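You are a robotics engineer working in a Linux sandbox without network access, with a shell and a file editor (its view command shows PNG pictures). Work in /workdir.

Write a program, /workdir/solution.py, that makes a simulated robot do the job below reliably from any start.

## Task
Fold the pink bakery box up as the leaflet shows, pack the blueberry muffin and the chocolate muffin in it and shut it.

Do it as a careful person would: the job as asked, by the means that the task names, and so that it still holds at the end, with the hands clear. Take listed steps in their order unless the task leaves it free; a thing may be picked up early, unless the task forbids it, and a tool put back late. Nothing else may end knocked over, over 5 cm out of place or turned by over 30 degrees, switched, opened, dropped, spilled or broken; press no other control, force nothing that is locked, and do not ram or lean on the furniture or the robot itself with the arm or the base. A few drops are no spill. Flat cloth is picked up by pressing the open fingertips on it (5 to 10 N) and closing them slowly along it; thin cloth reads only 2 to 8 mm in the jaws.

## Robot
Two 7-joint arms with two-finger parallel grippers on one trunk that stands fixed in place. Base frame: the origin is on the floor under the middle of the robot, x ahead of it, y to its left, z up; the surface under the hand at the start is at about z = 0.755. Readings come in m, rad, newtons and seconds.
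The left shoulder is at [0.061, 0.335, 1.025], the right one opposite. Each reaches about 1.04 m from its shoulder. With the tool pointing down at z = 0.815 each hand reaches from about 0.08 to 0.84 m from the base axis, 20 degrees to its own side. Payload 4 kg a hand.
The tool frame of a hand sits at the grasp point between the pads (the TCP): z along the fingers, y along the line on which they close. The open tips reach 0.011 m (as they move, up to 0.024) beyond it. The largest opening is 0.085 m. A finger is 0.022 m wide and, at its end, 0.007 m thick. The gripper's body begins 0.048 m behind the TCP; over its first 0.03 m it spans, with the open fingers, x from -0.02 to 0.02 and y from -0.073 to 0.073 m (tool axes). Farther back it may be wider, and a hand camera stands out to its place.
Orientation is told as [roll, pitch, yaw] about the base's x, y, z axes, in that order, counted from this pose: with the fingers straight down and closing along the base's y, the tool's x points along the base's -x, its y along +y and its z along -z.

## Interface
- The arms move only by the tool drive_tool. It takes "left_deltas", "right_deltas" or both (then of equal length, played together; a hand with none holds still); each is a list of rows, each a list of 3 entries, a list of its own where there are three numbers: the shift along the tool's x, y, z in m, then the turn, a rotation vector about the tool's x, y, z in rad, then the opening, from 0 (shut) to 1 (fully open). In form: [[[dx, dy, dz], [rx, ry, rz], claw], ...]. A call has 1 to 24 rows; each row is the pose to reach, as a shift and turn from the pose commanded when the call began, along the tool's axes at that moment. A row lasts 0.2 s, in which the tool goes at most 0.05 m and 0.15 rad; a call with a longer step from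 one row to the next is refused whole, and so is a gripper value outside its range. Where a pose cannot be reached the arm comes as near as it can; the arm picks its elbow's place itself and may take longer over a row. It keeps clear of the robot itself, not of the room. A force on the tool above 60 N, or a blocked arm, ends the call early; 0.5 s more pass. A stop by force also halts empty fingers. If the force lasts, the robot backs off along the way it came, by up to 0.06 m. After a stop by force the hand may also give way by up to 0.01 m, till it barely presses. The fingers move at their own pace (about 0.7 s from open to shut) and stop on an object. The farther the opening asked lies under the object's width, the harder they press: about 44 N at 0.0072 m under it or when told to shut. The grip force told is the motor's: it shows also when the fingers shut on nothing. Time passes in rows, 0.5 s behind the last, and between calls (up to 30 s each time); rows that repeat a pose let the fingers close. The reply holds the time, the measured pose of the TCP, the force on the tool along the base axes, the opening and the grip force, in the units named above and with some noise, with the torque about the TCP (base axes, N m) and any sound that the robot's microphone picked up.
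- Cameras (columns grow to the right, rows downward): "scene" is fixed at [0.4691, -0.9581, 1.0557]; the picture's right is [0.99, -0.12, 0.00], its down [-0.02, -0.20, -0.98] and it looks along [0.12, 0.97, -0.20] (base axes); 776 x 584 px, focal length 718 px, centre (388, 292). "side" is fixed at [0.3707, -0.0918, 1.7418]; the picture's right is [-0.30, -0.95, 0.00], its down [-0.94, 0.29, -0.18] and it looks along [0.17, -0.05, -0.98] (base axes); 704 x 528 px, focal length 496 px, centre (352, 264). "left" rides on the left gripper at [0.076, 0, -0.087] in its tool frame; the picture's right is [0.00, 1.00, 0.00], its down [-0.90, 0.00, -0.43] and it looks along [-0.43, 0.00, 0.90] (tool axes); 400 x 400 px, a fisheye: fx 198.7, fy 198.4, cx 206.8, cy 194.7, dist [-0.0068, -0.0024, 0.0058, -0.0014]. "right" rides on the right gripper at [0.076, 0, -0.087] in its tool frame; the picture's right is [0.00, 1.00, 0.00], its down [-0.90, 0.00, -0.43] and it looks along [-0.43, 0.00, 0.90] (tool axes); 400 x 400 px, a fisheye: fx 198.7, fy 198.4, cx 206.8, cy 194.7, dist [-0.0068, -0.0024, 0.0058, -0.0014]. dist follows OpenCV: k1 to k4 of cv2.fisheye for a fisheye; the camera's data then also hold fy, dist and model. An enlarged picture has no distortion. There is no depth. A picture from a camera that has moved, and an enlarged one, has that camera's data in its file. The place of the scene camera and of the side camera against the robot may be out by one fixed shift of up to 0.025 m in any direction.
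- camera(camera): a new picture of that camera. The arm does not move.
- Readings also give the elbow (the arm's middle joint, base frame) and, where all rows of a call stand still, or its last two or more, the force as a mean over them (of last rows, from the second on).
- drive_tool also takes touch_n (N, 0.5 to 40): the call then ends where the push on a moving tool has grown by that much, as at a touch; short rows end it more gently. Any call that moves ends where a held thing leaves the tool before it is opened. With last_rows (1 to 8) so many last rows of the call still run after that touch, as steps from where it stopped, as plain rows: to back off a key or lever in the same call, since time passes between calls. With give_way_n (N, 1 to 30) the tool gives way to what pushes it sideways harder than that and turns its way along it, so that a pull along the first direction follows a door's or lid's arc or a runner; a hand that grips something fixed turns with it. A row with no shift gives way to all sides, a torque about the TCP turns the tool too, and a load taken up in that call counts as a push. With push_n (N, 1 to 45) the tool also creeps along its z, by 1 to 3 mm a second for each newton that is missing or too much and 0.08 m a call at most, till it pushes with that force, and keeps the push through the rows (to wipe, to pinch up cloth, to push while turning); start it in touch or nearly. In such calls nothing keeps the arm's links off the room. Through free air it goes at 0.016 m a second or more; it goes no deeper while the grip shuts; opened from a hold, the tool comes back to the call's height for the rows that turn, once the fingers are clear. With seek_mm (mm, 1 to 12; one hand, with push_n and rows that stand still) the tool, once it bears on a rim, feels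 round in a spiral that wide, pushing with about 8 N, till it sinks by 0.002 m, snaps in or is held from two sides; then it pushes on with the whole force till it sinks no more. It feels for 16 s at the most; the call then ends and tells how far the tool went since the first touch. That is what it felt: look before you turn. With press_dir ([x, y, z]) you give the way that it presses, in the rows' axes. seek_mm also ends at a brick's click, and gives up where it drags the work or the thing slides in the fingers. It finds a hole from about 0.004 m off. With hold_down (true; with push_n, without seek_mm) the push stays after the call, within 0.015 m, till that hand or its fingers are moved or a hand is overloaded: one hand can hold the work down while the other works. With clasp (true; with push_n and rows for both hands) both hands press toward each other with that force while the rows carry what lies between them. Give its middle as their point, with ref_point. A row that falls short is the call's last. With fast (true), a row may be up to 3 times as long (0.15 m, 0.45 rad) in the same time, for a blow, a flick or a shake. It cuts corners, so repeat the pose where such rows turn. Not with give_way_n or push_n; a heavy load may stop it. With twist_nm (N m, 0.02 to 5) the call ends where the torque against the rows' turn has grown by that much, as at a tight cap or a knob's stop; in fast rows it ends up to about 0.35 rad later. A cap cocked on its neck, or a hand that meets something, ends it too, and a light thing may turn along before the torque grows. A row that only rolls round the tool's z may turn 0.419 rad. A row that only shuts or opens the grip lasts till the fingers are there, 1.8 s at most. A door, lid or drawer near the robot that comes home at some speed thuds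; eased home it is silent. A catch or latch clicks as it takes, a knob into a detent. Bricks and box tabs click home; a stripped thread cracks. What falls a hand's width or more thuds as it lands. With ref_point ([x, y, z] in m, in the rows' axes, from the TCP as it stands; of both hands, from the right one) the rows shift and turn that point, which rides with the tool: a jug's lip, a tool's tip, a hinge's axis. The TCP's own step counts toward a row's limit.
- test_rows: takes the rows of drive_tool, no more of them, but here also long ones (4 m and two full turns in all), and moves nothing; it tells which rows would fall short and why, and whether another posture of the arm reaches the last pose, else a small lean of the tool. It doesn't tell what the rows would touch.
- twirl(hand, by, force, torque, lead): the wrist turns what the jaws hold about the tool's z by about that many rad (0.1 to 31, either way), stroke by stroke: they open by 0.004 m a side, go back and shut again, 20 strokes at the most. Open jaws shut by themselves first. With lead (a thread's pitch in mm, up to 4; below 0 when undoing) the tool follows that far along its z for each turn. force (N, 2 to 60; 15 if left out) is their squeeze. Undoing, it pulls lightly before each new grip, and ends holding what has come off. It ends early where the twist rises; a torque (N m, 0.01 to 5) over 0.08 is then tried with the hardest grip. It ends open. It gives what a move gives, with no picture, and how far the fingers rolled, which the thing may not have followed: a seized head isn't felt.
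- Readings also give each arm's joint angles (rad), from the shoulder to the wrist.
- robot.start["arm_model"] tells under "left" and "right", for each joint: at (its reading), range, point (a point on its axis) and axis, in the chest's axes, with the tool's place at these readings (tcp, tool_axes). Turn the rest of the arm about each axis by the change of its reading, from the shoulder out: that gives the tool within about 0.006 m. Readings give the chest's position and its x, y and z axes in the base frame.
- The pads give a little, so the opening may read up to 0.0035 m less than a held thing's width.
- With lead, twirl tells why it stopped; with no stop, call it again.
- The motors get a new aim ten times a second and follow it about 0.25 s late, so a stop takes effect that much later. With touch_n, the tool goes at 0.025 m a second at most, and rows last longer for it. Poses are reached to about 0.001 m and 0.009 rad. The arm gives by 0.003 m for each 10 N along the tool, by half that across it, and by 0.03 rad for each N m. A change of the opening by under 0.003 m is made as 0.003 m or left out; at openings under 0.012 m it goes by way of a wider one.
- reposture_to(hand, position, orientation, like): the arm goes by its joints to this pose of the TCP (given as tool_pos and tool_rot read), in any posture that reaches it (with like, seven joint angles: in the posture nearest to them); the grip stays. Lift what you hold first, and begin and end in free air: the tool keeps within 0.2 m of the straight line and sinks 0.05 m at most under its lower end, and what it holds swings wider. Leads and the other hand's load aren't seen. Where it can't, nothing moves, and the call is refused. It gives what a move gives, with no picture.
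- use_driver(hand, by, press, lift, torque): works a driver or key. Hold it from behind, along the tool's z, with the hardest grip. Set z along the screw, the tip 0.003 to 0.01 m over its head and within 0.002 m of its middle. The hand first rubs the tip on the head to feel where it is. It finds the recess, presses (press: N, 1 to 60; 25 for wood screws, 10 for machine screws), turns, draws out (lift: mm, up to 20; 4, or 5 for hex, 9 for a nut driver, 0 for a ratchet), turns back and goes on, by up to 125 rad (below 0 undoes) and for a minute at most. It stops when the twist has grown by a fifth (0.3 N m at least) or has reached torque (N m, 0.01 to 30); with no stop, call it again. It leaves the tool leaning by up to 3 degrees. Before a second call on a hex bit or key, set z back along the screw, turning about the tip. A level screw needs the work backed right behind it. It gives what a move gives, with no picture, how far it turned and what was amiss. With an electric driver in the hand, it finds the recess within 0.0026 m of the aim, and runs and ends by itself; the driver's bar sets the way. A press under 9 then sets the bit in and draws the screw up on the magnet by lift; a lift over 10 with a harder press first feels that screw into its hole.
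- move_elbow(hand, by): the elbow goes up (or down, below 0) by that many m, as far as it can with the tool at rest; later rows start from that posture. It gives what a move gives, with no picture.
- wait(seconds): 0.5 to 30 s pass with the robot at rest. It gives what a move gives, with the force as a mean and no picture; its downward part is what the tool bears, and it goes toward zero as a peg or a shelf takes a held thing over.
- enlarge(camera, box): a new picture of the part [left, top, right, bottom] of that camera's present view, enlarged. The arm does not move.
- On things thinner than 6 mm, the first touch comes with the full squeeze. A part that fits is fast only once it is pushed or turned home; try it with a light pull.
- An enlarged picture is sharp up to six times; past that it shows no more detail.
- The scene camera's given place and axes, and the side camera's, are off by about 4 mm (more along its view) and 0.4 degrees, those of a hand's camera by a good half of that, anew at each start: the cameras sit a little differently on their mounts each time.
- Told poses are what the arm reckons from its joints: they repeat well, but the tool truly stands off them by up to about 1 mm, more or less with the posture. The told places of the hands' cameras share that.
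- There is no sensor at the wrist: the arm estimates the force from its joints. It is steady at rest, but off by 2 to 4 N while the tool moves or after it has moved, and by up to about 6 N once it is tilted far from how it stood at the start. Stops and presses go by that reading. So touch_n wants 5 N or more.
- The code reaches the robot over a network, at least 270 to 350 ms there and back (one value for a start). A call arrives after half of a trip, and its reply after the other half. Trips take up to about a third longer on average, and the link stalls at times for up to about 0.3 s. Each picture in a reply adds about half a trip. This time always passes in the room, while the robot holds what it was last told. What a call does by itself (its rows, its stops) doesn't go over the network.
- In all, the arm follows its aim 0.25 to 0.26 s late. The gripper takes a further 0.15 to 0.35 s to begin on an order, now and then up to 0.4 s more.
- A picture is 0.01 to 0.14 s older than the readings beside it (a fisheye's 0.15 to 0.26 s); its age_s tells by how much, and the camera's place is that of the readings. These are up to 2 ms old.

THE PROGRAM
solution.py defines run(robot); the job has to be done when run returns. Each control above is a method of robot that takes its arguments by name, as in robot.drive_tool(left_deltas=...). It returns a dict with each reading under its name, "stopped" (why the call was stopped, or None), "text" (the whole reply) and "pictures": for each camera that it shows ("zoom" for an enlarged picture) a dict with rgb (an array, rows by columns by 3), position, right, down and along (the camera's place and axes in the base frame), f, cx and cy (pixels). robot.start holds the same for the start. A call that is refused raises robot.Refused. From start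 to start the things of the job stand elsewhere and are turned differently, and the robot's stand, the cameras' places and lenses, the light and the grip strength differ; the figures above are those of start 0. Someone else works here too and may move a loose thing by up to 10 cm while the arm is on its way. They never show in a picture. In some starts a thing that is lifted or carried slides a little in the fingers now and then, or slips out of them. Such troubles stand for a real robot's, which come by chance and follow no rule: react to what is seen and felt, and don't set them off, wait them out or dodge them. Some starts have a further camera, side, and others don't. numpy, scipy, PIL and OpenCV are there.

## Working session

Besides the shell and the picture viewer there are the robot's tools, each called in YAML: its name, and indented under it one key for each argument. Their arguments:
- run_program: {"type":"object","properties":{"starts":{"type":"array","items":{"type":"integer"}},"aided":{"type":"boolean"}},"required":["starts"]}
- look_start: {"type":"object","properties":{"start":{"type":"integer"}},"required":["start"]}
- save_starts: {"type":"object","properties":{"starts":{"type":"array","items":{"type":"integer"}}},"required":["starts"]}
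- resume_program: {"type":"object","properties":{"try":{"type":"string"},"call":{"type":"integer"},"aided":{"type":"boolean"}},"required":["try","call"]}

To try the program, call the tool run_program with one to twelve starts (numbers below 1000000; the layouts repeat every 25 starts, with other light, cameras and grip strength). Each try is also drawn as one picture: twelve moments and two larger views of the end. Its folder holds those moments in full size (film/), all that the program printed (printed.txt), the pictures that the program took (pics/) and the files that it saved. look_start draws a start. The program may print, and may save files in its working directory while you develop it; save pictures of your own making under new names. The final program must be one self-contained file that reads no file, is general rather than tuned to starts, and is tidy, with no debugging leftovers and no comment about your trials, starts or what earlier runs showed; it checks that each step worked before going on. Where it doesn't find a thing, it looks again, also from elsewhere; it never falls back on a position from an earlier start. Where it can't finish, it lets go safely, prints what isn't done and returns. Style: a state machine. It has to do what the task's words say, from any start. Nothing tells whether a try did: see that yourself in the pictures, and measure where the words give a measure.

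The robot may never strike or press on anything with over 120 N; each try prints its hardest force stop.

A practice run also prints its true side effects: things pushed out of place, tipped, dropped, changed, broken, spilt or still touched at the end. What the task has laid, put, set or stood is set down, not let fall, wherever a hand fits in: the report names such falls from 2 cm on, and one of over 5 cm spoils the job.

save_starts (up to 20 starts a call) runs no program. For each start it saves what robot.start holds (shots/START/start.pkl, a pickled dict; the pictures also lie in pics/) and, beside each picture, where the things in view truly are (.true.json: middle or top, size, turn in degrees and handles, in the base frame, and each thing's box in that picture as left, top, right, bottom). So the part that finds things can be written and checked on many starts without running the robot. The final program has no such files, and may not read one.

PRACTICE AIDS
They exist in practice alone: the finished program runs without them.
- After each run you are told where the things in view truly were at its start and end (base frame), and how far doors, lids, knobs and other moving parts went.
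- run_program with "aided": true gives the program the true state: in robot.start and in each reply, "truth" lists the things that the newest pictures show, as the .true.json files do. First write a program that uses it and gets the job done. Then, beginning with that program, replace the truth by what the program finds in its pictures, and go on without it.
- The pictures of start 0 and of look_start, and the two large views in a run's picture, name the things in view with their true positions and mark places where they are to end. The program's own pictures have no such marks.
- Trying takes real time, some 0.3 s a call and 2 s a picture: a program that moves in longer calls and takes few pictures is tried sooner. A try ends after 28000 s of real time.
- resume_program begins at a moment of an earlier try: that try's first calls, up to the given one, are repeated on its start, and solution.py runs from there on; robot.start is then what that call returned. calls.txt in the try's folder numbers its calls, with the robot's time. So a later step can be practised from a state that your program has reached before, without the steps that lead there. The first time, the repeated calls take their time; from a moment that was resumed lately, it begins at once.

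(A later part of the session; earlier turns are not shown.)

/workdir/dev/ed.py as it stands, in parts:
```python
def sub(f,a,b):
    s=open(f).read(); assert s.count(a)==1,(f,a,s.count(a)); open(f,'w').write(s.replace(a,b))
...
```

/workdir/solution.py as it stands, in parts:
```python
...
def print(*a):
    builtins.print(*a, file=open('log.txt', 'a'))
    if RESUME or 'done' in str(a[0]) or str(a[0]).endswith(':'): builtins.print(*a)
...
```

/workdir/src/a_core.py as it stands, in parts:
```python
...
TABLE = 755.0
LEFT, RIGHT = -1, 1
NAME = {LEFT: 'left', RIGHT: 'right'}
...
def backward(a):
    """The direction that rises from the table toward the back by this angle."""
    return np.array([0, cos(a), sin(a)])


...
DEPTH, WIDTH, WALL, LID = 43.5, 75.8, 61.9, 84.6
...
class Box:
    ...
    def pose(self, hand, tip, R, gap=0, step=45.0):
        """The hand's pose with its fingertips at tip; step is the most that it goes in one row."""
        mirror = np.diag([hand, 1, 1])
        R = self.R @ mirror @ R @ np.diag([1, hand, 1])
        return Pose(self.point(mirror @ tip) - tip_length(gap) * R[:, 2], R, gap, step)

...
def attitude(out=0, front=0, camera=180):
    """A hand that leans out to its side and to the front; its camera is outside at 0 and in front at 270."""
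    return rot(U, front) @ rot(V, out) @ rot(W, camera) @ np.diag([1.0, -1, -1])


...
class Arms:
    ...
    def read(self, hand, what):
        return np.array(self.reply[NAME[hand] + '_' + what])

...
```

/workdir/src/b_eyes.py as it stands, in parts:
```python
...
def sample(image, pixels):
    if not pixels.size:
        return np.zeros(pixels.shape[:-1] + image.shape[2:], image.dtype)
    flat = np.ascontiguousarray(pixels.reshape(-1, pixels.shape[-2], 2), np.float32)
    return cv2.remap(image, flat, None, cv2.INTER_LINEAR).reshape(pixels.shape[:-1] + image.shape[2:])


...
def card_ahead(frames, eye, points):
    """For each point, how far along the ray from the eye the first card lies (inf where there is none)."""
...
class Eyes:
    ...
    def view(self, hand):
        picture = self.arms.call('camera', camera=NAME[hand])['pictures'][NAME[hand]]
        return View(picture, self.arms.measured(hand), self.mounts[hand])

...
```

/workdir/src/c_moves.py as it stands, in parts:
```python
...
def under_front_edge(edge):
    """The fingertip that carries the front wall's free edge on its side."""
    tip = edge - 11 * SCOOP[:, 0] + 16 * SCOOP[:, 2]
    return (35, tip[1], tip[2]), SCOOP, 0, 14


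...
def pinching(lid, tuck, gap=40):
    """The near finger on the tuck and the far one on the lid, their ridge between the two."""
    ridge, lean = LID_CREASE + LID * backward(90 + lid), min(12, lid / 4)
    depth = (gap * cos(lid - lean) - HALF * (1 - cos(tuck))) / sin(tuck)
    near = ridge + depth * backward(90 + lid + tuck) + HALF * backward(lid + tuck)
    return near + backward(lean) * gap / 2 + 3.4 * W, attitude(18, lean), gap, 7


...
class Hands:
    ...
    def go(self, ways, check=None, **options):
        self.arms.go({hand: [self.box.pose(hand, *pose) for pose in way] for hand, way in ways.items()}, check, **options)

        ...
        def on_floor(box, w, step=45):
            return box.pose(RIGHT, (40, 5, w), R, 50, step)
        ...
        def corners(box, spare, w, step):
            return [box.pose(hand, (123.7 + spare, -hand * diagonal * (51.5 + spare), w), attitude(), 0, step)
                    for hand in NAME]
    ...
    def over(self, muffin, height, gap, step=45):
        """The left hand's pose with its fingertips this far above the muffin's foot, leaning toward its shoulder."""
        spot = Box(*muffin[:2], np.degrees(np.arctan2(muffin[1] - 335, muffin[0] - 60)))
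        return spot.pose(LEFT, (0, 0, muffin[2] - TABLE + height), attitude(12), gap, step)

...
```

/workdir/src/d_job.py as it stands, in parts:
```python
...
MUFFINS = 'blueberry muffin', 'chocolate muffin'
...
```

```bash
cd /workdir && cat src/d_job.py; cat mk.sh; cat dev/logged.py
```

```text
# ---------------------------------------------------------------- the job

MUFFINS = 'blueberry muffin', 'chocolate muffin'
SURVEY = {LEFT: ((540, 120, 1010), [-0.14, 0.85, -1.28, 1.22, 0.8, 1.6, 2.17]),
          RIGHT: ((540, -300, 1010), [-0.59, 0.8, -1.36, 1.38, 0.78, 1.55, 2.45])}
SURVEY_SHIFTS = (0, 0, 0), (-70, -40, 40), (60, 40, 0), (-120, 0, 80), (0, -80, 60), (0, 0, 100)
LOOKOUTS = (85, 200), (85, 100), (85, 290), (190, 150), (40, 30), (40, -40)      # from the table's edge, and y
ENDS = {-1: ' front ear', 1: ' back ear'}
BOARD = 110, 55                             # half the length and width of the board that the muffins stand on
ATTEMPTS = 6


def board_under(muffins):
    """The board, whose u runs along the row of muffins toward the robot's right."""
    a, b = sorted(muffins.values(), key=lambda muffin: -muffin[1])
    return Box(*(a + b)[:2] / 2, np.degrees(np.arctan2(b[1] - a[1], b[0] - a[0])))


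def clearance(box, board):
    """How far the flat blank lies from the board; below 0 where the board lies on it."""
    beyond = np.abs(board.local(box.point(RIM))[:, :2]) - BOARD
    return (np.linalg.norm(np.maximum(beyond, 0), axis=1) + np.minimum(beyond.max(1), 0)).min()


class Job:
    """A state machine: after each state it looks, and goes on with the first part of the job that is not done."""

    def __init__(self, robot):
        self.arms = Arms(robot)
        self.hands, self.eyes = Hands(self.arms), Eyes(self.arms)
        self.edge, self.slope, self.goal, self.lost = None, None, None, False
        self.muffins, self.packed, self.latched = {}, {}, set()
        self.expected, self.attempts = {}, Counter()

    def run(self):
        state = self.next_state()
        while state and self.attempts[state] < ATTEMPTS:
            self.attempts[state] += 1
            if not self.attempt(getattr(self, state[0]), *state[1:]):
                self.attempt(self.hands.retreat)
            if self.goal:
                self.look()
            state = self.next_state()
        if self.goal:
            self.attempt(self.hands.stand_back)
        if state:
            print('not done from this step on:', state[0].replace('_', ' '))
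        else:
            print('done' if len(self.latched) == 2 else "not done: a side wall's tab has not been heard to click home")

    def attempt(self, step, *arguments):
        try:
            step(*arguments)
            return True
        except Trouble as trouble:
            print(step.__name__ + ':', trouble)
            return False

    def look(self):
        box = self.eyes.track(self.hands.box, self.expected)
        self.lost = box is None
        if box:
            self.hands.box, self.expected = box, {}

    def missing(self):
        return [name for name in MUFFINS if name not in self.muffins and name not in self.packed]

    def next_state(self):
        if not self.goal:
            return 'survey',
        if self.lost:
            return 'look_again',
        box = self.hands.box
        folds, begun = box.folds, any(map(box.rolled, NAME))
        if not begun and folds['floor'] + folds['back'] < 10:
            if not self.attempts['place',] and clearance(box, board_under(self.muffins)) < 0:
                return 'pull_free',
            astray = np.abs([box.x - self.goal.x, box.y - self.goal.y, box.yaw - self.goal.yaw]) > (8, 20, 5)
            return ('place',) if astray.any() else ('lift_lid',)
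        if not begun and folds['back'] < 52:
            return 'fold_back',
        if not begun and folds['front'] < 65:
            return 'fold_front',
        for hand in (LEFT, RIGHT):
            if not box.rolled(hand) and any(folds[NAME[hand] + ear] < 75 for ear in ENDS.values()):
                return 'fold_ears', hand
        if not begun and folds['back'] > 70 and self.attempts['lean_back',] < 2:
            return 'lean_back',
        for hand in (RIGHT, LEFT):
            if not box.rolled(hand):
                return 'fold_side', hand
            if hand not in self.latched and self.attempts['latch', hand] < 3:
                return 'latch', hand
        if self.missing():
            return 'seek',
        waiting = [name for name in MUFFINS if name not in self.packed]
        if waiting:
            return 'pack', min(waiting, key=lambda name: np.linalg.norm(self.muffins[name] - box.c))
        if folds['lid'] < 60:
            if folds['tuck'] < 45 or folds['left wing'] < 85:
                return 'fold_far_flaps',
            return ('fold_near_wing',) if folds['right wing'] < 85 else ('shut',)
        if folds['lid'] < 80 or folds['front'] < 85 or not self.eyes.lid_flush(box):
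            return 'press_home',

    def survey(self):
        """Finds the blank and the muffins, and picks a free place at the table's edge to work at."""
        shift = SURVEY_SHIFTS[self.attempts['survey',] - 1]
        for hand, (place, joints) in SURVEY.items():
            self.arms.reposture(hand, Pose(np.add(place, shift), attitude(), OPEN), joints)
        box, (self.edge, self.slope) = self.eyes.find_blank()
        self.search_table()
        beside_board = min(muffin[1] for muffin in self.muffins.values()) - 330
        self.hands.box, self.goal = box, self.at_edge(min(-190, beside_board), 715)
        self.hands.stand_back()

    def at_edge(self, y, reach):
        """The box square to the table's edge at this y, or as near to it as this reach of the left arm allows."""
        y = max(y, 300 - np.sqrt(reach ** 2 - (self.edge + 20) ** 2))
        return Box(self.edge + self.slope * y + 78, y, -90 - np.degrees(self.slope))

    def view_from(self, spot, height):
        self.hands.hover(spot, height)
        return self.eyes.view(LEFT)

    def search_table(self):
        """Looks from one place after another; a muffin is found once a second look, aimed at it, agrees."""
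        for ahead, y in LOOKOUTS:
            if not self.missing():
                return
            first = self.view_from(np.array([self.edge + ahead, y, TABLE]), 200)
            for name in self.missing():
                score, guess = find_muffin(first, name, (self.edge + 220, y), 200, BOARD_TOP)
                if score > CLEAR:
                    foot = cross_check([first, self.view_from(guess + (-50, 40, 0), 200)], name, guess, 40)
                    if foot is not None:
                        self.muffins[name] = foot
        if self.missing():
            raise Trouble('not in sight: ' + ', '.join(self.missing()))

    def look_again(self):
        """Looks at the box from higher up, with all its creases in doubt."""
        self.hands.stand_back()
        self.expected = {**self.hands.box.folds, **self.expected}
        self.look()
        self.hands.park()

    def pull_free(self):
        box, board = self.hands.box, board_under(self.muffins)
        away, distance = unit(box.c - board.c)[:2], 20
        while clearance(Box(*box.c[:2] + distance * away, box.yaw), board) < 20:
            distance += 5
        end = max((board.point((u, 0, 0)) for u in (-88, 88)), key=lambda point: np.linalg.norm(point - box.c))
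        self.hands.pull_free(Box(*end[:2], board.yaw), distance * away)

    def place(self):
        self.hands.slide(self.goal)

    def lift_lid(self):
        self.expected = {'floor': 31, 'back': 0}
        self.hands.lift_lid()

    def fold_back(self):
        self.expected = {'floor': 0, 'back': 84, 'left back ear': -6, 'right back ear': -6}
        self.hands.fold_back()

    def fold_front(self):
        self.expected = {'front': 86, 'left front ear': -11, 'right front ear': -11}
        self.hands.fold_front()

    def fold_ears(self, hand):
        ends = [end for end, ear in ENDS.items() if self.hands.box.folds[NAME[hand] + ear] < 75]
        self.expected = {NAME[hand] + ENDS[end]: 92 for end in ends}
        self.hands.fold_ears(hand, ends)

    def lean_back(self):
        self.expected = {'back': 63}
        self.hands.lean_back()

    def fold_side(self, hand):
        self.listen(self.hands.fold_side, hand)

    def latch(self, hand):
        self.listen(self.hands.latch, hand)

    def listen(self, move, hand):
        """Plays a move that ends with a side wall's tab clicking home."""
        self.expected = {'front': 90, **{NAME[hand] + part: 90 for part in (' outer', ' top', ' inner')}}
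        self.arms.clicked = False
        try:
            move(hand)
        finally:
            if self.arms.clicked:
                self.latched.add(hand)
                self.hands.box, self.expected = self.hands.box.folded(self.expected), {}

    def pack(self, name):
        """Looks at the muffin from two places close by and puts it in the free half of the box."""
        guess = self.muffins.pop(name)
        first = self.view_from(guess + 70 * V, 120)
        score, guess = find_muffin(first, name, guess, 120, guess[2] - TABLE)
        if score < CLEAR:
            raise Trouble('the muffin is no longer there')
        foot = cross_check([first, self.view_from(guess, 85)], name, guess, 30)
        if foot is None:
            raise Trouble('the muffin is no longer there')
        self.hands.pack(foot, -29 * np.sign(sum(self.packed.values())) or 29)

    def seek(self):
        """Sees which muffins stand in the box, and searches the table for any other whose place is not known."""
        box, self.packed = self.hands.box, {}
        for u in (40, 65):
            self.hands.peer(u)
            view = self.eyes.view(LEFT)
            for name in MUFFINS:
                score, foot = find_muffin(view, name, box.c, 52, 2 * HALF)
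                if score > CLEAR and abs(box.local(foot)[1]) < DEPTH:
                    self.packed[name] = box.local(foot)[0]
            if not self.missing():
                break
        self.hands.park()
        self.search_table()
        self.hands.park()
        del self.attempts['seek',]

    def fold_far_flaps(self):
        self.expected = {'back': 88, 'lid': 4, 'tuck': 65, 'left wing': 96}
        self.hands.fold_far_flaps(self.at_edge(self.goal.y, 685))

    def fold_near_wing(self):
        self.expected = {'tuck': self.hands.box.folds['tuck'], 'right wing': 96}
        self.hands.fold_near_wing()

    def shut(self):
        self.expected = {'back': 90, 'lid': 91, 'tuck': 88, 'front': 88}
        self.hands.shut()

    def press_home(self):
        self.expected = {'lid': 91, 'front': 88}
        self.hands.press_home()


def run(robot):
    Job(robot).run()
#!/bin/bash
cd /workdir; cat "$@" > solution.py; python3 -m py_compile solution.py

import pickle, sys, time, builtins
np.set_printoptions(precision=1, suppress=True, linewidth=200)
RESUME = None
def print(*a):
    builtins.print(*a, file=open('log.txt', 'a'))
    if RESUME or 'done' in str(a[0]) or str(a[0]).endswith(':'): builtins.print(*a)
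def short(n):
    return n.replace('pink bakery box ', '').replace('wall top', 'top').replace(' wall', '').replace('lid wing', 'wing').replace('tuck flap', 'tuck')
def ab(n): return ''.join(w[0] for w in n.split()) if ' ' in n else n[:3]
class Spy:
    def __init__(s, robot):
        s.r = robot; s.start = robot.start; s.n = 0; s.T = {}; s.fresh = {}; s.Refused = robot.Refused; s.note(robot.start)
    def note(s, r):
        for t in r.get('truth') or []: s.T[short(t['name'])] = s.fresh[short(t['name'])] = t
    def __getattr__(s, name):
        def f(**k):
            r = getattr(s.r, name)(**k); s.n += 1; s.note(r); s.last = r
            if 'left_joint angles' in r and name == 'drive_tool': open('joints.txt', 'a').write(f"{s.n} {r['left_joint angles']} {r['right_joint angles']} {r['left_elbow']} {r['right_elbow']} {r['left_contact_force']} {r['right_contact_force']} W {r['left_width']} {r['left_grasp_force']} {r['right_width']} {r['right_grasp_force']}\n")
            if name == 'reposture_to' and s.n > 3: print('   reposture', s.n, k['hand'], r[k['hand'] + '_joint angles'])
            ex = [l[:200] for l in r['text'].split('\n') if l and not re.match(r'(left|right)_(tool_|contact|ft_|mean|width|grasp|joint|elbow)|chest|time_s', l) and 'joints allow' not in l]
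            if ex and name not in ('camera', 'enlarge'): print('  TXT', s.n, ex)
            return r
        return f
def tbox(T):
    t = T['pink bakery box']; tilt = t.get('tilt', 0); c = np.array(t['centre']) * 1000 - rot(W, t['yaw']) @ V * DEPTH * (1 - cos(tilt))
    return Box(c[0], c[1], t['yaw'], {'floor': tilt, **{n: t['now'] - tilt * (n == 'back') for n, t in T.items() if 'now' in t}})
_view, _track, _find, _cross = Eyes.view, Eyes.track, find_muffin, cross_check
def view(s, hand):
    v = _view(s, hand); spy = s.arms.robot; v.n = spy.n
    pickle.dump(dict(pic=spy.last['pictures'][NAME[hand]], hand=hand, pose=tuple(s.arms.measured(hand)), mount=s.mounts[hand].copy(), T=spy.T), open('view_%03d.pkl' % spy.n, 'wb'))
    s.seen = getattr(s, 'seen', [])[-1:] + [v]
    return v
def track(s, box, expected):
    spy = s.arms.robot; spy.fresh = {}; t0 = time.process_time(); b = _track(s, box, expected)
    pickle.dump(dict(prior=(box.x, box.y, box.yaw, box.folds), expected=expected, found=b and (b.x, b.y, b.yaw, b.folds), mounts=s.mounts), open('track_%03d.pkl' % spy.n, 'wb'))
    if b is None: print(f'[{spy.n}] LOST', s.state); return b
    print(f"[{spy.n}] t={s.arms.reply['time_s']:.0f}", *s.state, np.array([b.x, b.y, b.yaw]), box.local(b.c)[:2], f'ag={agreement(b, s.seen):.2f}', ' '.join(f'{ab(n)}={a:.0f}' for n, a in b.folds.items() if abs(a - box.folds[n]) > 1.5 or n in expected), f'({time.process_time() - t0:.0f}s)')
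    if 'pink bakery box' in spy.T:
        tb = tbox(spy.T); print('        err', np.r_[tb.local(b.c)[:2], b.yaw - tb.yaw], ' '.join(f'{ab(k)}={b.folds[k]:.0f}/{tb.folds[k]:.0f}' for k in PANELS if abs(b.folds[k] - tb.folds[k]) > 4 and k in spy.fresh))
    return b
def find_muffin(v, name, middle, span, height):
    sc, p = _find(v, name, middle, span, height)
    if height not in (0, 12) or span == 120: print('    ', v.n, name[:4], f'{sc:.2f}', p)
    FOUND.append(f'{sc:.2f} {p[:2]}'); return sc, p
FOUND = []
def cross_check(views, name, middle, span):
    FOUND.clear(); p = _cross(views, name, middle, span); print('    ', views[1].n, name[:4], p, '<-', *FOUND); return p
Eyes.view, Eyes.track = view, track
class DevJob(Job):
    def next_state(s):
        st = s.eyes.state = Job.next_state(s); b = s.hands.box
        if s.goal: pickle.dump(dict(aim={h: tuple(p) for h, p in s.arms.aim.items()}, box=(b.x, b.y, b.yaw, b.folds), goal=(s.goal.x, s.goal.y, s.goal.yaw), mounts=s.eyes.mounts, T=s.arms.robot.T,
                         job={k: getattr(s, k) for k in ('edge', 'slope', 'muffins', 'packed', 'latched', 'attempts')}), open('ck_%d.pkl' % s.arms.robot.n, 'wb'))
        return st
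def run(robot):
    DevJob(Spy(robot)).run()
def resumed(robot, ck):
    global RESUME
    RESUME = ck; j = DevJob(Spy(robot)); d = pickle.load(open('/workdir/runs/%s/ck_%d.pkl' % ck, 'rb'))
    j.arms.aim = {h: Pose(*p) for h, p in d['aim'].items()}; j.hands.box = Box(*d['box']); j.goal = Box(*d['goal']); j.eyes.mounts = d['mounts']; j.eyes.state = ('resumed',)
    j.slope = np.radians(-90 - j.goal.yaw); j.__dict__.update(d['job']); j.arms.robot.T = d['T']; j.arms.robot.n = ck[1]; j.eyes.blanks = [None]
    def report(tag='', names=None, cam=None):
        s = j.arms.robot; s.fresh = {}; j.arms.call('camera', camera=cam or 'scene'); b = tbox(s.T)
        print(f'[{s.n}]', tag, j.hands.box.local(b.c)[:2], b.yaw, ' '.join(f"{ab(n)}={t['now']:.0f}" for n, t in sorted(s.fresh.items()) if 'now' in t and (not names or ab(n) in names.split())),
              'F', *[j.arms.read(h, 'contact_force') for h in NAME], 'gap', *[round(j.arms.measured(h).gap, 1) for h in NAME])
    return j, report
```

```bash
cd /workdir && cp -r src src_bak_065 && cat dev/ed.py && awk 'length > 120 {print FILENAME": "FNR": "length": "$0}' src/*.py; python3 -m pyflakes --version 2>/dev/null; ls runs | tail -15; ls runs/065_start53 | head -30; grep -h "^\(pack\|seek\|[a-z_]*\):" runs/065_*/log.txt | sort | uniq -c
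```

```text
def sub(f,a,b):
    s=open(f).read(); assert s.count(a)==1,(f,a,s.count(a)); open(f,'w').write(s.replace(a,b))
A,B,C,D='src/a_core.py','src/b_eyes.py','src/c_moves.py','src/d_job.py'
src/b_eyes.py: 41: 122:                 corners = np.array([(x * (13 if z > tip - 20 else 20), side * y, z) for y, z in outline for x in (-1, 1)])
src/b_eyes.py: 77: 121:     """Points along all edges of the flat blank, their outward normals, their panels and whether they lie on a crease."""
src/b_eyes.py: 141: 123:         sides = [np.isfinite(card_ahead(frames, eye, points + aside * distance[:, None] * way)) for way in (-0.012, 0.012)]
src/b_eyes.py: 159: 127:         free, colour, contrast = sample(view.free, line), sample(view.colour, line), view.contrast(line, self.normals[:, None])
src/b_eyes.py: 175: 125:     spread = np.array(([30, 30, 15] + [8] * len(loose)) * len(boxes) + [2.5, 2.5, 3.5, 0.25, 0.25, 0.25] * len(mounts or ()))
src/b_eyes.py: 228: 127:         folds.update({NAME[hand] + part: 89.4 for part in (' outer', ' top', ' inner', ' front ear', ' back ear')}, front=89.6)
src/c_moves.py: 60: 122:         self.arms.go({hand: [self.box.pose(hand, *pose) for pose in way] for hand, way in ways.items()}, check, **options)
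src/c_moves.py: 79: 122:                 arms.go({LEFT: [held._replace(p=np.r_[held.p[:2], TABLE + 110]), self.over(self.taken_from, 90, held.gap),
src/c_moves.py: 101: 123:                       RIGHT: [on_floor(start, 110), on_floor(start, 10, 25), on_floor(start, -1, 5), on_floor(goal, -1, 8),
src/c_moves.py: 121: 123:         way = [corners(start, 9, 80, 45), corners(start, 9, 8, 30), corners(start, 9, -1.5, 5), corners(start, 2, -1.5, 5)]
src/c_moves.py: 134: 121:             return under_front_edge(DEPTH * V + 2 * DEPTH * backward(180 - floor) + WALL * backward(180 - floor - front))
src/c_moves.py: 211: 123:         self.go({holder: [(grip + (25, -3, 45), R, 50), (grip, R, 50, 20)] + [(grip, R, gap) for gap in (30, 15, 0, 0, 0)],
src/c_moves.py: 262: 125:         self.go({hand: [((73.4, -2, 15), astride, 20, 15), ((83.5, -2, 15), astride, 20, 4), ((83.5, -2, 6), astride, 20, 3),
src/c_moves.py: 277: 122:         self.go({hand: [((75, -12, 100), astride, 28), ((73.4, -8, 76), astride, 28), ((73.4, -6, 45), astride, 28, 15)]})
src/c_moves.py: 335: 169:         self.go({LEFT: [((150, -25, 170), attitude(45), 70), ((150, 110, 200), attitude(45), 70), ((30, 110, 200), R, 70), ((5, 110, 182), R, 70)] + way + way[-1:] * 3})
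src/c_moves.py: 342: 123:         self.go({hand: [((155, 40, 160), R, 70), ((150, 115, 120), R, 70), ((100, 115, 110), R, 70)] + way + way[-1:] * 3})
src/c_moves.py: 393: 128:                  LEFT: [((130, -5, 215), attitude(30), gap), ((*tip[:2], 215), attitude(24), gap), (tip + 10 * W, R, gap, 20)]})
src/c_moves.py: 395: 123:                  + [pinching(*pose) for pose in ((10, 110), (20, 111), (30, 113), (40, 117), (46, 120)) if pose[0] > lid]})
src/c_moves.py: 396: 121:         self.go({LEFT: [pinching(*pose) for pose in ((51, 120), (56, 120), (60, 116), (65, 111), (70, 106), (75, 102))]},
063_start77
063_start82
064_start54
065_start53
065_start55
065_start56
065_start58
065_start61
065_start62
065_start64
065_start66
065_start67
065_start69
065_start71
065_start74
calls.txt
ck_114.pkl
ck_129.pkl
ck_13.pkl
ck_135.pkl
ck_150.pkl
ck_156.pkl
ck_175.pkl
ck_18.pkl
ck_185.pkl
ck_197.pkl
ck_23.pkl
ck_31.pkl
ck_41.pkl
ck_49.pkl
ck_60.pkl
ck_71.pkl
ck_78.pkl
ck_96.pkl
film
film.png
joints.txt
log.txt
pics
printed.txt
solution.py
track_013.pkl
track_018.pkl
track_023.pkl
track_031.pkl
```

```bash
cd /workdir && cat > dev/tidy1.py <<'EOF'
from ed import *
sub(B, """                corners = np.array([(x * (13 if z > tip - 20 else 20), side * y, z) for y, z in outline for x in (-1, 1)])
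""", """                corners = np.array([(x * (13 if z > tip - 20 else 20), side * y, z)
                                    for y, z in outline for x in (-1, 1)])
""")
sub(B, '''"""Points along all edges of the flat blank, their outward normals, their panels and whether they lie on a crease."""''',
       '''"""Points along the flat blank's edges, their outward normals, their panels and the panels creased on there."""''')
sub(B, """        sides = [np.isfinite(card_ahead(frames, eye, points + aside * distance[:, None] * way)) for way in (-0.012, 0.012)]
        self.outline = sides[0].astype(int) - sides[1]
        behind = card_ahead(frames, eye, points + aside * distance[:, None] * 0.012)
""", """        within, behind = (card_ahead(frames, eye, points + aside * distance[:, None] * way) for way in (-0.012, 0.012))
        self.outline = np.isfinite(within).astype(int) - np.isfinite(behind)
""")
sub(B, """        free, colour, contrast = sample(view.free, line), sample(view.colour, line), view.contrast(line, self.normals[:, None])
""", """        free, colour = sample(view.free, line), sample(view.colour, line)
        contrast = view.contrast(line, self.normals[:, None])
""")
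sub(B, """    spread = np.array(([30, 30, 15] + [8] * len(loose)) * len(boxes) + [2.5, 2.5, 3.5, 0.25, 0.25, 0.25] * len(mounts or ()))
""", """    spread = np.array(([30, 30, 15] + [8] * len(loose)) * len(boxes)
                      + [2.5, 2.5, 3.5, 0.25, 0.25, 0.25] * len(mounts or ()))
""")
sub(B, """        folds.update({NAME[hand] + part: 89.4 for part in (' outer', ' top', ' inner', ' front ear', ' back ear')}, front=89.6)
""", """        parts = ' outer', ' top', ' inner', ' front ear', ' back ear'
        folds.update({NAME[hand] + part: 89.4 for part in parts}, front=89.6)
""")
sub(C, """        self.arms.go({hand: [self.box.pose(hand, *pose) for pose in way] for hand, way in ways.items()}, check, **options)
""", """        poses = {hand: [self.box.pose(hand, *pose) for pose in way] for hand, way in ways.items()}
        self.arms.go(poses, check, **options)
""")
sub(C, """                arms.go({LEFT: [held._replace(p=np.r_[held.p[:2], TABLE + 110]), self.over(self.taken_from, 90, held.gap),
                                self.over(self.taken_from, 18, held.gap, 15)]})
""", """                arms.go({LEFT: [held._replace(p=np.r_[held.p[:2], TABLE + 110]),
                                self.over(self.taken_from, 90, held.gap), self.over(self.taken_from, 18, held.gap, 15)]})
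""".replace("self.over(self.taken_from, 90, held.gap), self", "self.over(self.taken_from, 90, held.gap),\n                                self"))
sub(C, """                      RIGHT: [on_floor(start, 110), on_floor(start, 10, 25), on_floor(start, -1, 5), on_floor(goal, -1, 8),
                              on_floor(goal, 10, 5)]})
""", """                      RIGHT: [on_floor(start, 110), on_floor(start, 10, 25), on_floor(start, -1, 5),
                              on_floor(goal, -1, 8), on_floor(goal, 10, 5)]})
""")
sub(C, """        way = [corners(start, 9, 80, 45), corners(start, 9, 8, 30), corners(start, 9, -1.5, 5), corners(start, 2, -1.5, 5)]
        way += [corners(box, 2, -1.5, 9) for box in path]
""", """        way = [corners(start, 9, 80, 45), corners(start, 9, 8, 30), corners(start, 9, -1.5, 5)]
        way += [corners(start, 2, -1.5, 5)] + [corners(box, 2, -1.5, 9) for box in path]
""")
sub(C, """            return under_front_edge(DEPTH * V + 2 * DEPTH * backward(180 - floor) + WALL * backward(180 - floor - front))
""", """            crease = DEPTH * V + 2 * DEPTH * backward(180 - floor)
            return under_front_edge(crease + WALL * backward(180 - floor - front))
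""")
sub(C, """        self.go({holder: [(grip + (25, -3, 45), R, 50), (grip, R, 50, 20)] + [(grip, R, gap) for gap in (30, 15, 0, 0, 0)],
                 -holder: [meanwhile]})
""", """        closing = [(grip, R, gap) for gap in (30, 15, 0, 0, 0)]
        self.go({holder: [(grip + (25, -3, 45), R, 50), (grip, R, 50, 20)] + closing, -holder: [meanwhile]})
""")
sub(C, """        self.go({hand: [((73.4, -2, 15), astride, 20, 15), ((83.5, -2, 15), astride, 20, 4), ((83.5, -2, 6), astride, 20, 3),
                        ((73.4, -2, 6), astride, 20, 5), ((73.4, -8, 76), astride, 20, 20)]
                 + [((71.5, -6, 76), R, 0)] * 3 + [((71.5, -6, 68), R, 0, 8)]})
""", """        wipe = [(tip, astride, 20, step) for tip, step in (
            ((73.4, -2, 15), 15), ((83.5, -2, 15), 4), ((83.5, -2, 6), 3), ((73.4, -2, 6), 5), ((73.4, -8, 76), 20))]
        self.go({hand: wipe + [((71.5, -6, 76), R, 0)] * 3 + [((71.5, -6, 68), R, 0, 8)]})
""")
sub(C, """        self.go({hand: [((75, -12, 100), astride, 28), ((73.4, -8, 76), astride, 28), ((73.4, -6, 45), astride, 28, 15)]})
""", """        self.go({hand: [((75, -12, 100), astride, 28), ((73.4, -8, 76), astride, 28),
                        ((73.4, -6, 45), astride, 28, 15)]})
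""")
sub(C, """        self.go({LEFT: [((150, -25, 170), attitude(45), 70), ((150, 110, 200), attitude(45), 70), ((30, 110, 200), R, 70), ((5, 110, 182), R, 70)] + way + way[-1:] * 3})
""", """        approach = [((150, -25, 170), attitude(45), 70), ((150, 110, 200), attitude(45), 70),
                    ((30, 110, 200), R, 70), ((5, 110, 182), R, 70)]
        self.go({LEFT: approach + way + way[-1:] * 3})
""")
sub(C, """        self.go({hand: [((155, 40, 160), R, 70), ((150, 115, 120), R, 70), ((100, 115, 110), R, 70)] + way + way[-1:] * 3})
""", """        approach = [((155, 40, 160), R, 70), ((150, 115, 120), R, 70), ((100, 115, 110), R, 70)]
        self.go({hand: approach + way + way[-1:] * 3})
""")
sub(C, """                 LEFT: [((130, -5, 215), attitude(30), gap), ((*tip[:2], 215), attitude(24), gap), (tip + 10 * W, R, gap, 20)]})
        self.go({LEFT: [pinching(lid, a) for a in np.linspace(tuck, 108, 6)]
                 + [pinching(*pose) for pose in ((10, 110), (20, 111), (30, 113), (40, 117), (46, 120)) if pose[0] > lid]})
        self.go({LEFT: [pinching(*pose) for pose in ((51, 120), (56, 120), (60, 116), (65, 111), (70, 106), (75, 102))]},
                touch_n=12)
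""", """                 LEFT: [((130, -5, 215), attitude(30), gap), ((*tip[:2], 215), attitude(24), gap),
                        (tip + 10 * W, R, gap, 20)]})
        lowering = (10, 110), (20, 111), (30, 113), (40, 117), (46, 120)
        entering = (51, 120), (56, 120), (60, 116), (65, 111), (70, 106), (75, 102)
        self.go({LEFT: [pinching(lid, a) for a in np.linspace(tuck, 108, 6)]
                 + [pinching(*pose) for pose in lowering if pose[0] > lid]})
        self.go({LEFT: [pinching(*pose) for pose in entering]}, touch_n=12)
""")
sub(D, """        if state:
            print('not done from this step on:', state[0].replace('_', ' '))
        else:
            print('done' if len(self.latched) == 2 else "not done: a side wall's tab has not been heard to click home")
""", """        self.report(state)

    def report(self, state):
        undone = [f'the {NAME[hand]} wall has not clicked home' for hand in NAME if hand not in self.latched]
        undone += [f'the {name} is not packed' for name in MUFFINS if name not in self.packed]
        if state:
            undone.append('the box is not shut; gave up at the step ' + state[0])
        print('not done: ' + '; '.join(undone) if undone else 'done')
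""")
EOF
PYTHONPATH=dev python3 dev/tidy1.py && awk 'length > 120 {print FILENAME": "FNR": "length": "$0}' src/*.py; diff -r src_bak_065 src | grep -c '^[<>]'; ./mk.sh src/a_core.py src/b_eyes.py src/c_moves.py src/d_job.py; wc solution.py; grep -n "open(\|pickle\|truth\|/workdir\|start [0-9]\|trial\|earlier" solution.py
python3 - <<'EOF'
import ast,re
s=open('/workdir/solution.py').read(); t=ast.parse(s)
names=set()
for n in ast.walk(t):
    if isinstance(n,(ast.FunctionDef,ast.ClassDef)): names.add(n.name)
for n in t.body:
    if isinstance(n,ast.Assign):
        for x in ast.walk(n.targets[0]):
            if isinstance(x,ast.Name): names.add(x.id)
print([n for n in names if len(re.findall(r'\b'+n+r'\b',s))<2])
EOF
```

```text
76
 1325  8353 65211 solution.py
[]
```

run_program:
  starts: [200,201,202,203,204,205,206,207,208,209,210,211]
  aided: false

```text
start 200: the program ran to its end; ended at 551 s after 194 calls; force stops 0; side effects: none; picture: runs/066_start200/film.png
truly, at the start (base frame, m): pink bakery box middle [0.513, -0.275, 0.756], turned -46.0 degrees; blueberry muffin middle [0.497, 0.079, 0.787], turned 63.0 degrees; pink bakery box inside top [0.516, -0.272, 0.757], turned -46.0 degrees; chocolate muffin middle [0.586, 0.033, 0.787], turned 103.0 degrees; pink bakery box right front ear middle [0.524, -0.392, 0.756], turned to -0.0 degrees (shut 90.0, open 0.0); pink bakery box front wall middle [0.459, -0.326, 0.756], turned to 0.0 degrees (shut 90.0, open 0.0); pink bakery box right outer wall middle [0.587, -0.352, 0.756], turned to -0.0 degrees (shut 90.0, open 0.0); pink bakery box right wall top middle [0.61, -0.376, 0.756], turned to -0.0 degrees (shut 90.0, open 0.0); pink bakery box right inner wall middle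 [0.633, -0.4, 0.756], turned to -0.0 degrees (shut 90.0, open 0.0); pink bakery box left front ear middle [0.397, -0.259, 0.756], turned to -0.0 degrees (shut 90.0, open 0.0); pink bakery box right back ear middle [0.629, -0.291, 0.756], turned to 0.0 degrees (shut 90.0, open 0.0); pink bakery box back wall middle [0.567, -0.223, 0.756], turned to -0.0 degrees (shut 90.0, open 0.0); pink bakery box left outer wall middle [0.439, -0.198, 0.756], turned to -0.0 degrees (shut 90.0, open 0.0); pink bakery box left wall top middle [0.416, -0.174, 0.756], turned to -0.0 degrees (shut 90.0, open 0.0); pink bakery box left back ear middle [0.501, -0.158, 0.756], turned to 0.0 degrees (shut 90.0, open 0.0); pink bakery box right lid wing middle [0.682, -0.238, 0.756], turned to 0.0 degrees (shut 90.0, open 0.0)
truly, at the end (base frame, m): pink bakery box middle [0.462, -0.258, 0.756], turned -85.0 degrees; blueberry muffin middle [0.475, -0.226, 0.777], turned 7.0 degrees; pink bakery box inside top [0.466, -0.257, 0.757], turned -85.0 degrees; chocolate muffin middle [0.48, -0.285, 0.777], turned 49.0 degrees; pink bakery box left wall top middle [0.456, -0.184, 0.818], turned to 87.8 degrees (shut 90.0, open 0.0); pink bakery box right wall top middle [0.468, -0.331, 0.818], turned to 88.9 degrees (shut 90.0, open 0.0); muffin board middle [0.542, 0.056, 0.761], turned -117.0 degrees; pink bakery box left outer wall middle [0.456, -0.182, 0.787], turned to 89.6 degrees (shut 90.0, open 0.0); pink bakery box right front ear middle [0.443, -0.333, 0.785], turned to 89.3 degrees (shut 90.0, open 0.0); pink bakery box right outer wall middle [0.469, -0.333, 0.787], turned to 89.6 degrees (shut 90.0, open 0.0); pink bakery box left inner wall middle [0.456, -0.187, 0.788], turned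 to 91.5 degrees (shut 90.0, open 0.0); pink bakery box left front ear middle [0.431, -0.186, 0.785], turned to 89.3 degrees (shut 90.0, open 0.0); pink bakery box left lid wing middle [0.458, -0.193, 0.793], turned to 97.2 degrees (shut 90.0, open 0.0); pink bakery box right inner wall middle [0.468, -0.328, 0.788], turned to 90.4 degrees (shut 90.0, open 0.0); pink bakery box right lid wing middle [0.469, -0.321, 0.794], turned to 99.3 degrees (shut 90.0, open 0.0); pink bakery box left back ear middle [0.48, -0.182, 0.785], turned to 89.4 degrees (shut 90.0, open 0.0)
truly, parts that move: pink bakery box right front ear turns from 90 (shut) to 0 (open) degrees: -0 at the start, -27.7 to 154.5 on the way, 89.3 at the end; pink bakery box front wall turns from 90 (shut) to 0 (open) degrees: 0 at the start, 0 to 150.5 on the way, 89.2 at the end; pink bakery box right outer wall turns from 90 (shut) to 0 (open) degrees: -0 at the start, -0 to 90.4 on the way, 89.6 at the end; pink bakery box right wall top turns from 90 (shut) to 0 (open) degrees: -0 at the start, -0 to 88.9 on the way, 88.9 at the end; pink bakery box right inner wall turns from 90 (shut) to 0 (open) degrees: -0 at the start, -0 to 106 on the way, 90.4 at the end; pink bakery box left front ear turns from 90 (shut) to 0 (open) degrees: -0 at the start, -27.7 to 152.7 on the way, 89.3 at the end; pink bakery box right back ear turns from 90 (shut) to 0 (open) degrees: 0 at the start, -14.9 to 152.2 on the way, 89.4 at the end; pink bakery box back wall turns from 90 (shut) to 0 (open) degrees: -0 at the start, -0 to 145.4 on the way, 91.2 at the end
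done

start 201: the program ran to its end; ended at 572 s after 206 calls; force stops 0; side effects: none; picture: runs/066_start201/film.png
truly, at the start (base frame, m): pink bakery box middle [0.437, -0.045, 0.756], turned -103.0 degrees; blueberry muffin middle [0.607, 0.193, 0.787], turned -107.0 degrees; pink bakery box inside top [0.441, -0.046, 0.757], turned -103.0 degrees; chocolate muffin middle [0.511, 0.222, 0.787], turned -67.0 degrees; pink bakery box right back ear middle [0.488, -0.151, 0.756], turned to 0.0 degrees (shut 90.0, open 0.0); pink bakery box right lid wing middle [0.561, -0.166, 0.756], turned to 0.0 degrees (shut 90.0, open 0.0); pink bakery box right wall top middle [0.406, -0.182, 0.756], turned to -0.0 degrees (shut 90.0, open 0.0); pink bakery box right inner wall middle [0.399, -0.214, 0.756], turned to -0.0 degrees (shut 90.0, open 0.0); pink bakery box right outer wall middle [0.414, -0.15, 0.756], turned to -0.0 degrees (shut 90.0, open 0.0); pink bakery box back wall middle [0.51, -0.062, 0.756], turned to -0.0 degrees (shut 90.0, open 0.0); pink bakery box lid middle [0.582, -0.078, 0.756], turned to -0.0 degrees (shut 90.0, open 0.0); pink bakery box right front ear middle [0.346, -0.119, 0.756], turned to -0.0 degrees (shut 90.0, open 0.0); pink bakery box tuck flap middle [0.65, -0.094, 0.756], turned to -0.0 degrees (shut 90.0, open 0.0); muffin board middle [0.559, 0.207, 0.761], turned 73.0 degrees; pink bakery box front wall middle [0.365, -0.029, 0.756], turned to 0.0 degrees (shut 90.0, open 0.0); pink bakery box left back ear middle [0.528, 0.028, 0.756], turned to 0.0 degrees (shut 90.0, open 0.0)
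truly, at the end (base frame, m): pink bakery box middle [0.417, -0.189, 0.756], turned -87.0 degrees; blueberry muffin middle [0.431, -0.158, 0.777], turned -179.0 degrees; pink bakery box inside top [0.421, -0.189, 0.757], turned -87.0 degrees; chocolate muffin middle [0.434, -0.217, 0.777], turned -138.0 degrees; pink bakery box left wall top middle [0.414, -0.116, 0.818], turned to 87.0 degrees (shut 90.0, open 0.0); pink bakery box right wall top middle [0.421, -0.263, 0.818], turned to 88.4 degrees (shut 90.0, open 0.0); pink bakery box left outer wall middle [0.413, -0.114, 0.787], turned to 89.6 degrees (shut 90.0, open 0.0); pink bakery box right outer wall middle [0.421, -0.265, 0.787], turned to 89.6 degrees (shut 90.0, open 0.0); pink bakery box right front ear middle [0.396, -0.264, 0.785], turned to 89.3 degrees (shut 90.0, open 0.0); pink bakery box left front ear middle [0.389, -0.117, 0.785], turned to 89.3 degrees (shut 90.0, open 0.0); pink bakery box left inner wall middle [0.414, -0.119, 0.788], turned to 92.3 degrees (shut 90.0, open 0.0); pink bakery box left lid wing middle [0.415, -0.124, 0.794], turned to 96.0 degrees (shut 90.0, open 0.0); pink bakery box right inner wall middle [0.421, -0.26, 0.788], turned to 90.9 degrees (shut 90.0, open 0.0); pink bakery box right lid wing middle [0.422, -0.254, 0.794], turned to 96.7 degrees (shut 90.0, open 0.0); pink bakery box left back ear middle [0.438, -0.115, 0.785], turned to 89.4 degrees (shut 90.0, open 0.0); pink bakery box right back ear middle [0.445, -0.262, 0.785], turned to 89.4 degrees (shut 90.0, open 0.0)
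truly, parts that move: pink bakery box right back ear turns from 90 (shut) to 0 (open) degrees: 0 at the start, -18 to 154.4 on the way, 89.4 at the end; pink bakery box right lid wing turns from 90 (shut) to 0 (open) degrees: 0 at the start, -0.4 to 164.3 on the way, 96.7 at the end; pink bakery box right wall top turns from 90 (shut) to 0 (open) degrees: -0 at the start, -0 to 88.5 on the way, 88.4 at the end; pink bakery box right inner wall turns from 90 (shut) to 0 (open) degrees: -0 at the start, -0 to 108 on the way, 90.9 at the end; pink bakery box right outer wall turns from 90 (shut) to 0 (open) degrees: -0 at the start, -0 to 90.4 on the way, 89.6 at the end; pink bakery box back wall turns from 90 (shut) to 0 (open) degrees: -0 at the start, -0 to 145.9 on the way, 91.2 at the end; pink bakery box lid turns from 90 (shut) to 0 (open) degrees: -0 at the start, -1.7 to 91.5 on the way, 91.5 at the end; pink bakery box right front ear turns from 90 (shut) to 0 (open) degrees: -0 at the start, -34 to 155 on the way, 89.3 at the end
done

start 202: the program ran to its end; ended at 576 s after 210 calls; force stops 0; side effects: none; picture: runs/066_start202/film.png
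truly, at the start (base frame, m): pink bakery box middle [0.542, -0.097, 0.756], turned -108.0 degrees; blueberry muffin middle [0.65, 0.065, 0.789], turned 179.0 degrees; pink bakery box inside top [0.546, -0.099, 0.757], turned -108.0 degrees; chocolate muffin middle [0.651, 0.165, 0.788], turned -141.0 degrees; pink bakery box right outer wall middle [0.509, -0.199, 0.756], turned to -0.0 degrees (shut 90.0, open 0.0); pink bakery box right wall top middle [0.498, -0.231, 0.756], turned to 0.0 degrees (shut 90.0, open 0.0); pink bakery box right front ear middle [0.444, -0.163, 0.756], turned to -0.0 degrees (shut 90.0, open 0.0); pink bakery box right inner wall middle [0.488, -0.262, 0.756], turned to 0.0 degrees (shut 90.0, open 0.0); pink bakery box right back ear middle [0.582, -0.208, 0.756], turned to -0.0 degrees (shut 90.0, open 0.0); pink bakery box front wall middle [0.472, -0.075, 0.756], turned to -0.0 degrees (shut 90.0, open 0.0); pink bakery box back wall middle [0.613, -0.121, 0.756], turned to 0.1 degrees (shut 90.0, open 0.0); pink bakery box left front ear middle [0.502, 0.013, 0.756], turned to -0.0 degrees (shut 90.0, open 0.0); pink bakery box right lid wing middle [0.654, -0.229, 0.756], turned to 0.0 degrees (shut 90.0, open 0.0); pink bakery box left inner wall middle [0.596, 0.067, 0.756], turned to -0.1 degrees (shut 90.0, open 0.0); pink bakery box lid middle [0.683, -0.143, 0.756], turned to 0.0 degrees (shut 90.0, open 0.0); pink bakery box left wall top middle [0.585, 0.036, 0.756], turned to -0.1 degrees (shut 90.0, open 0.0)
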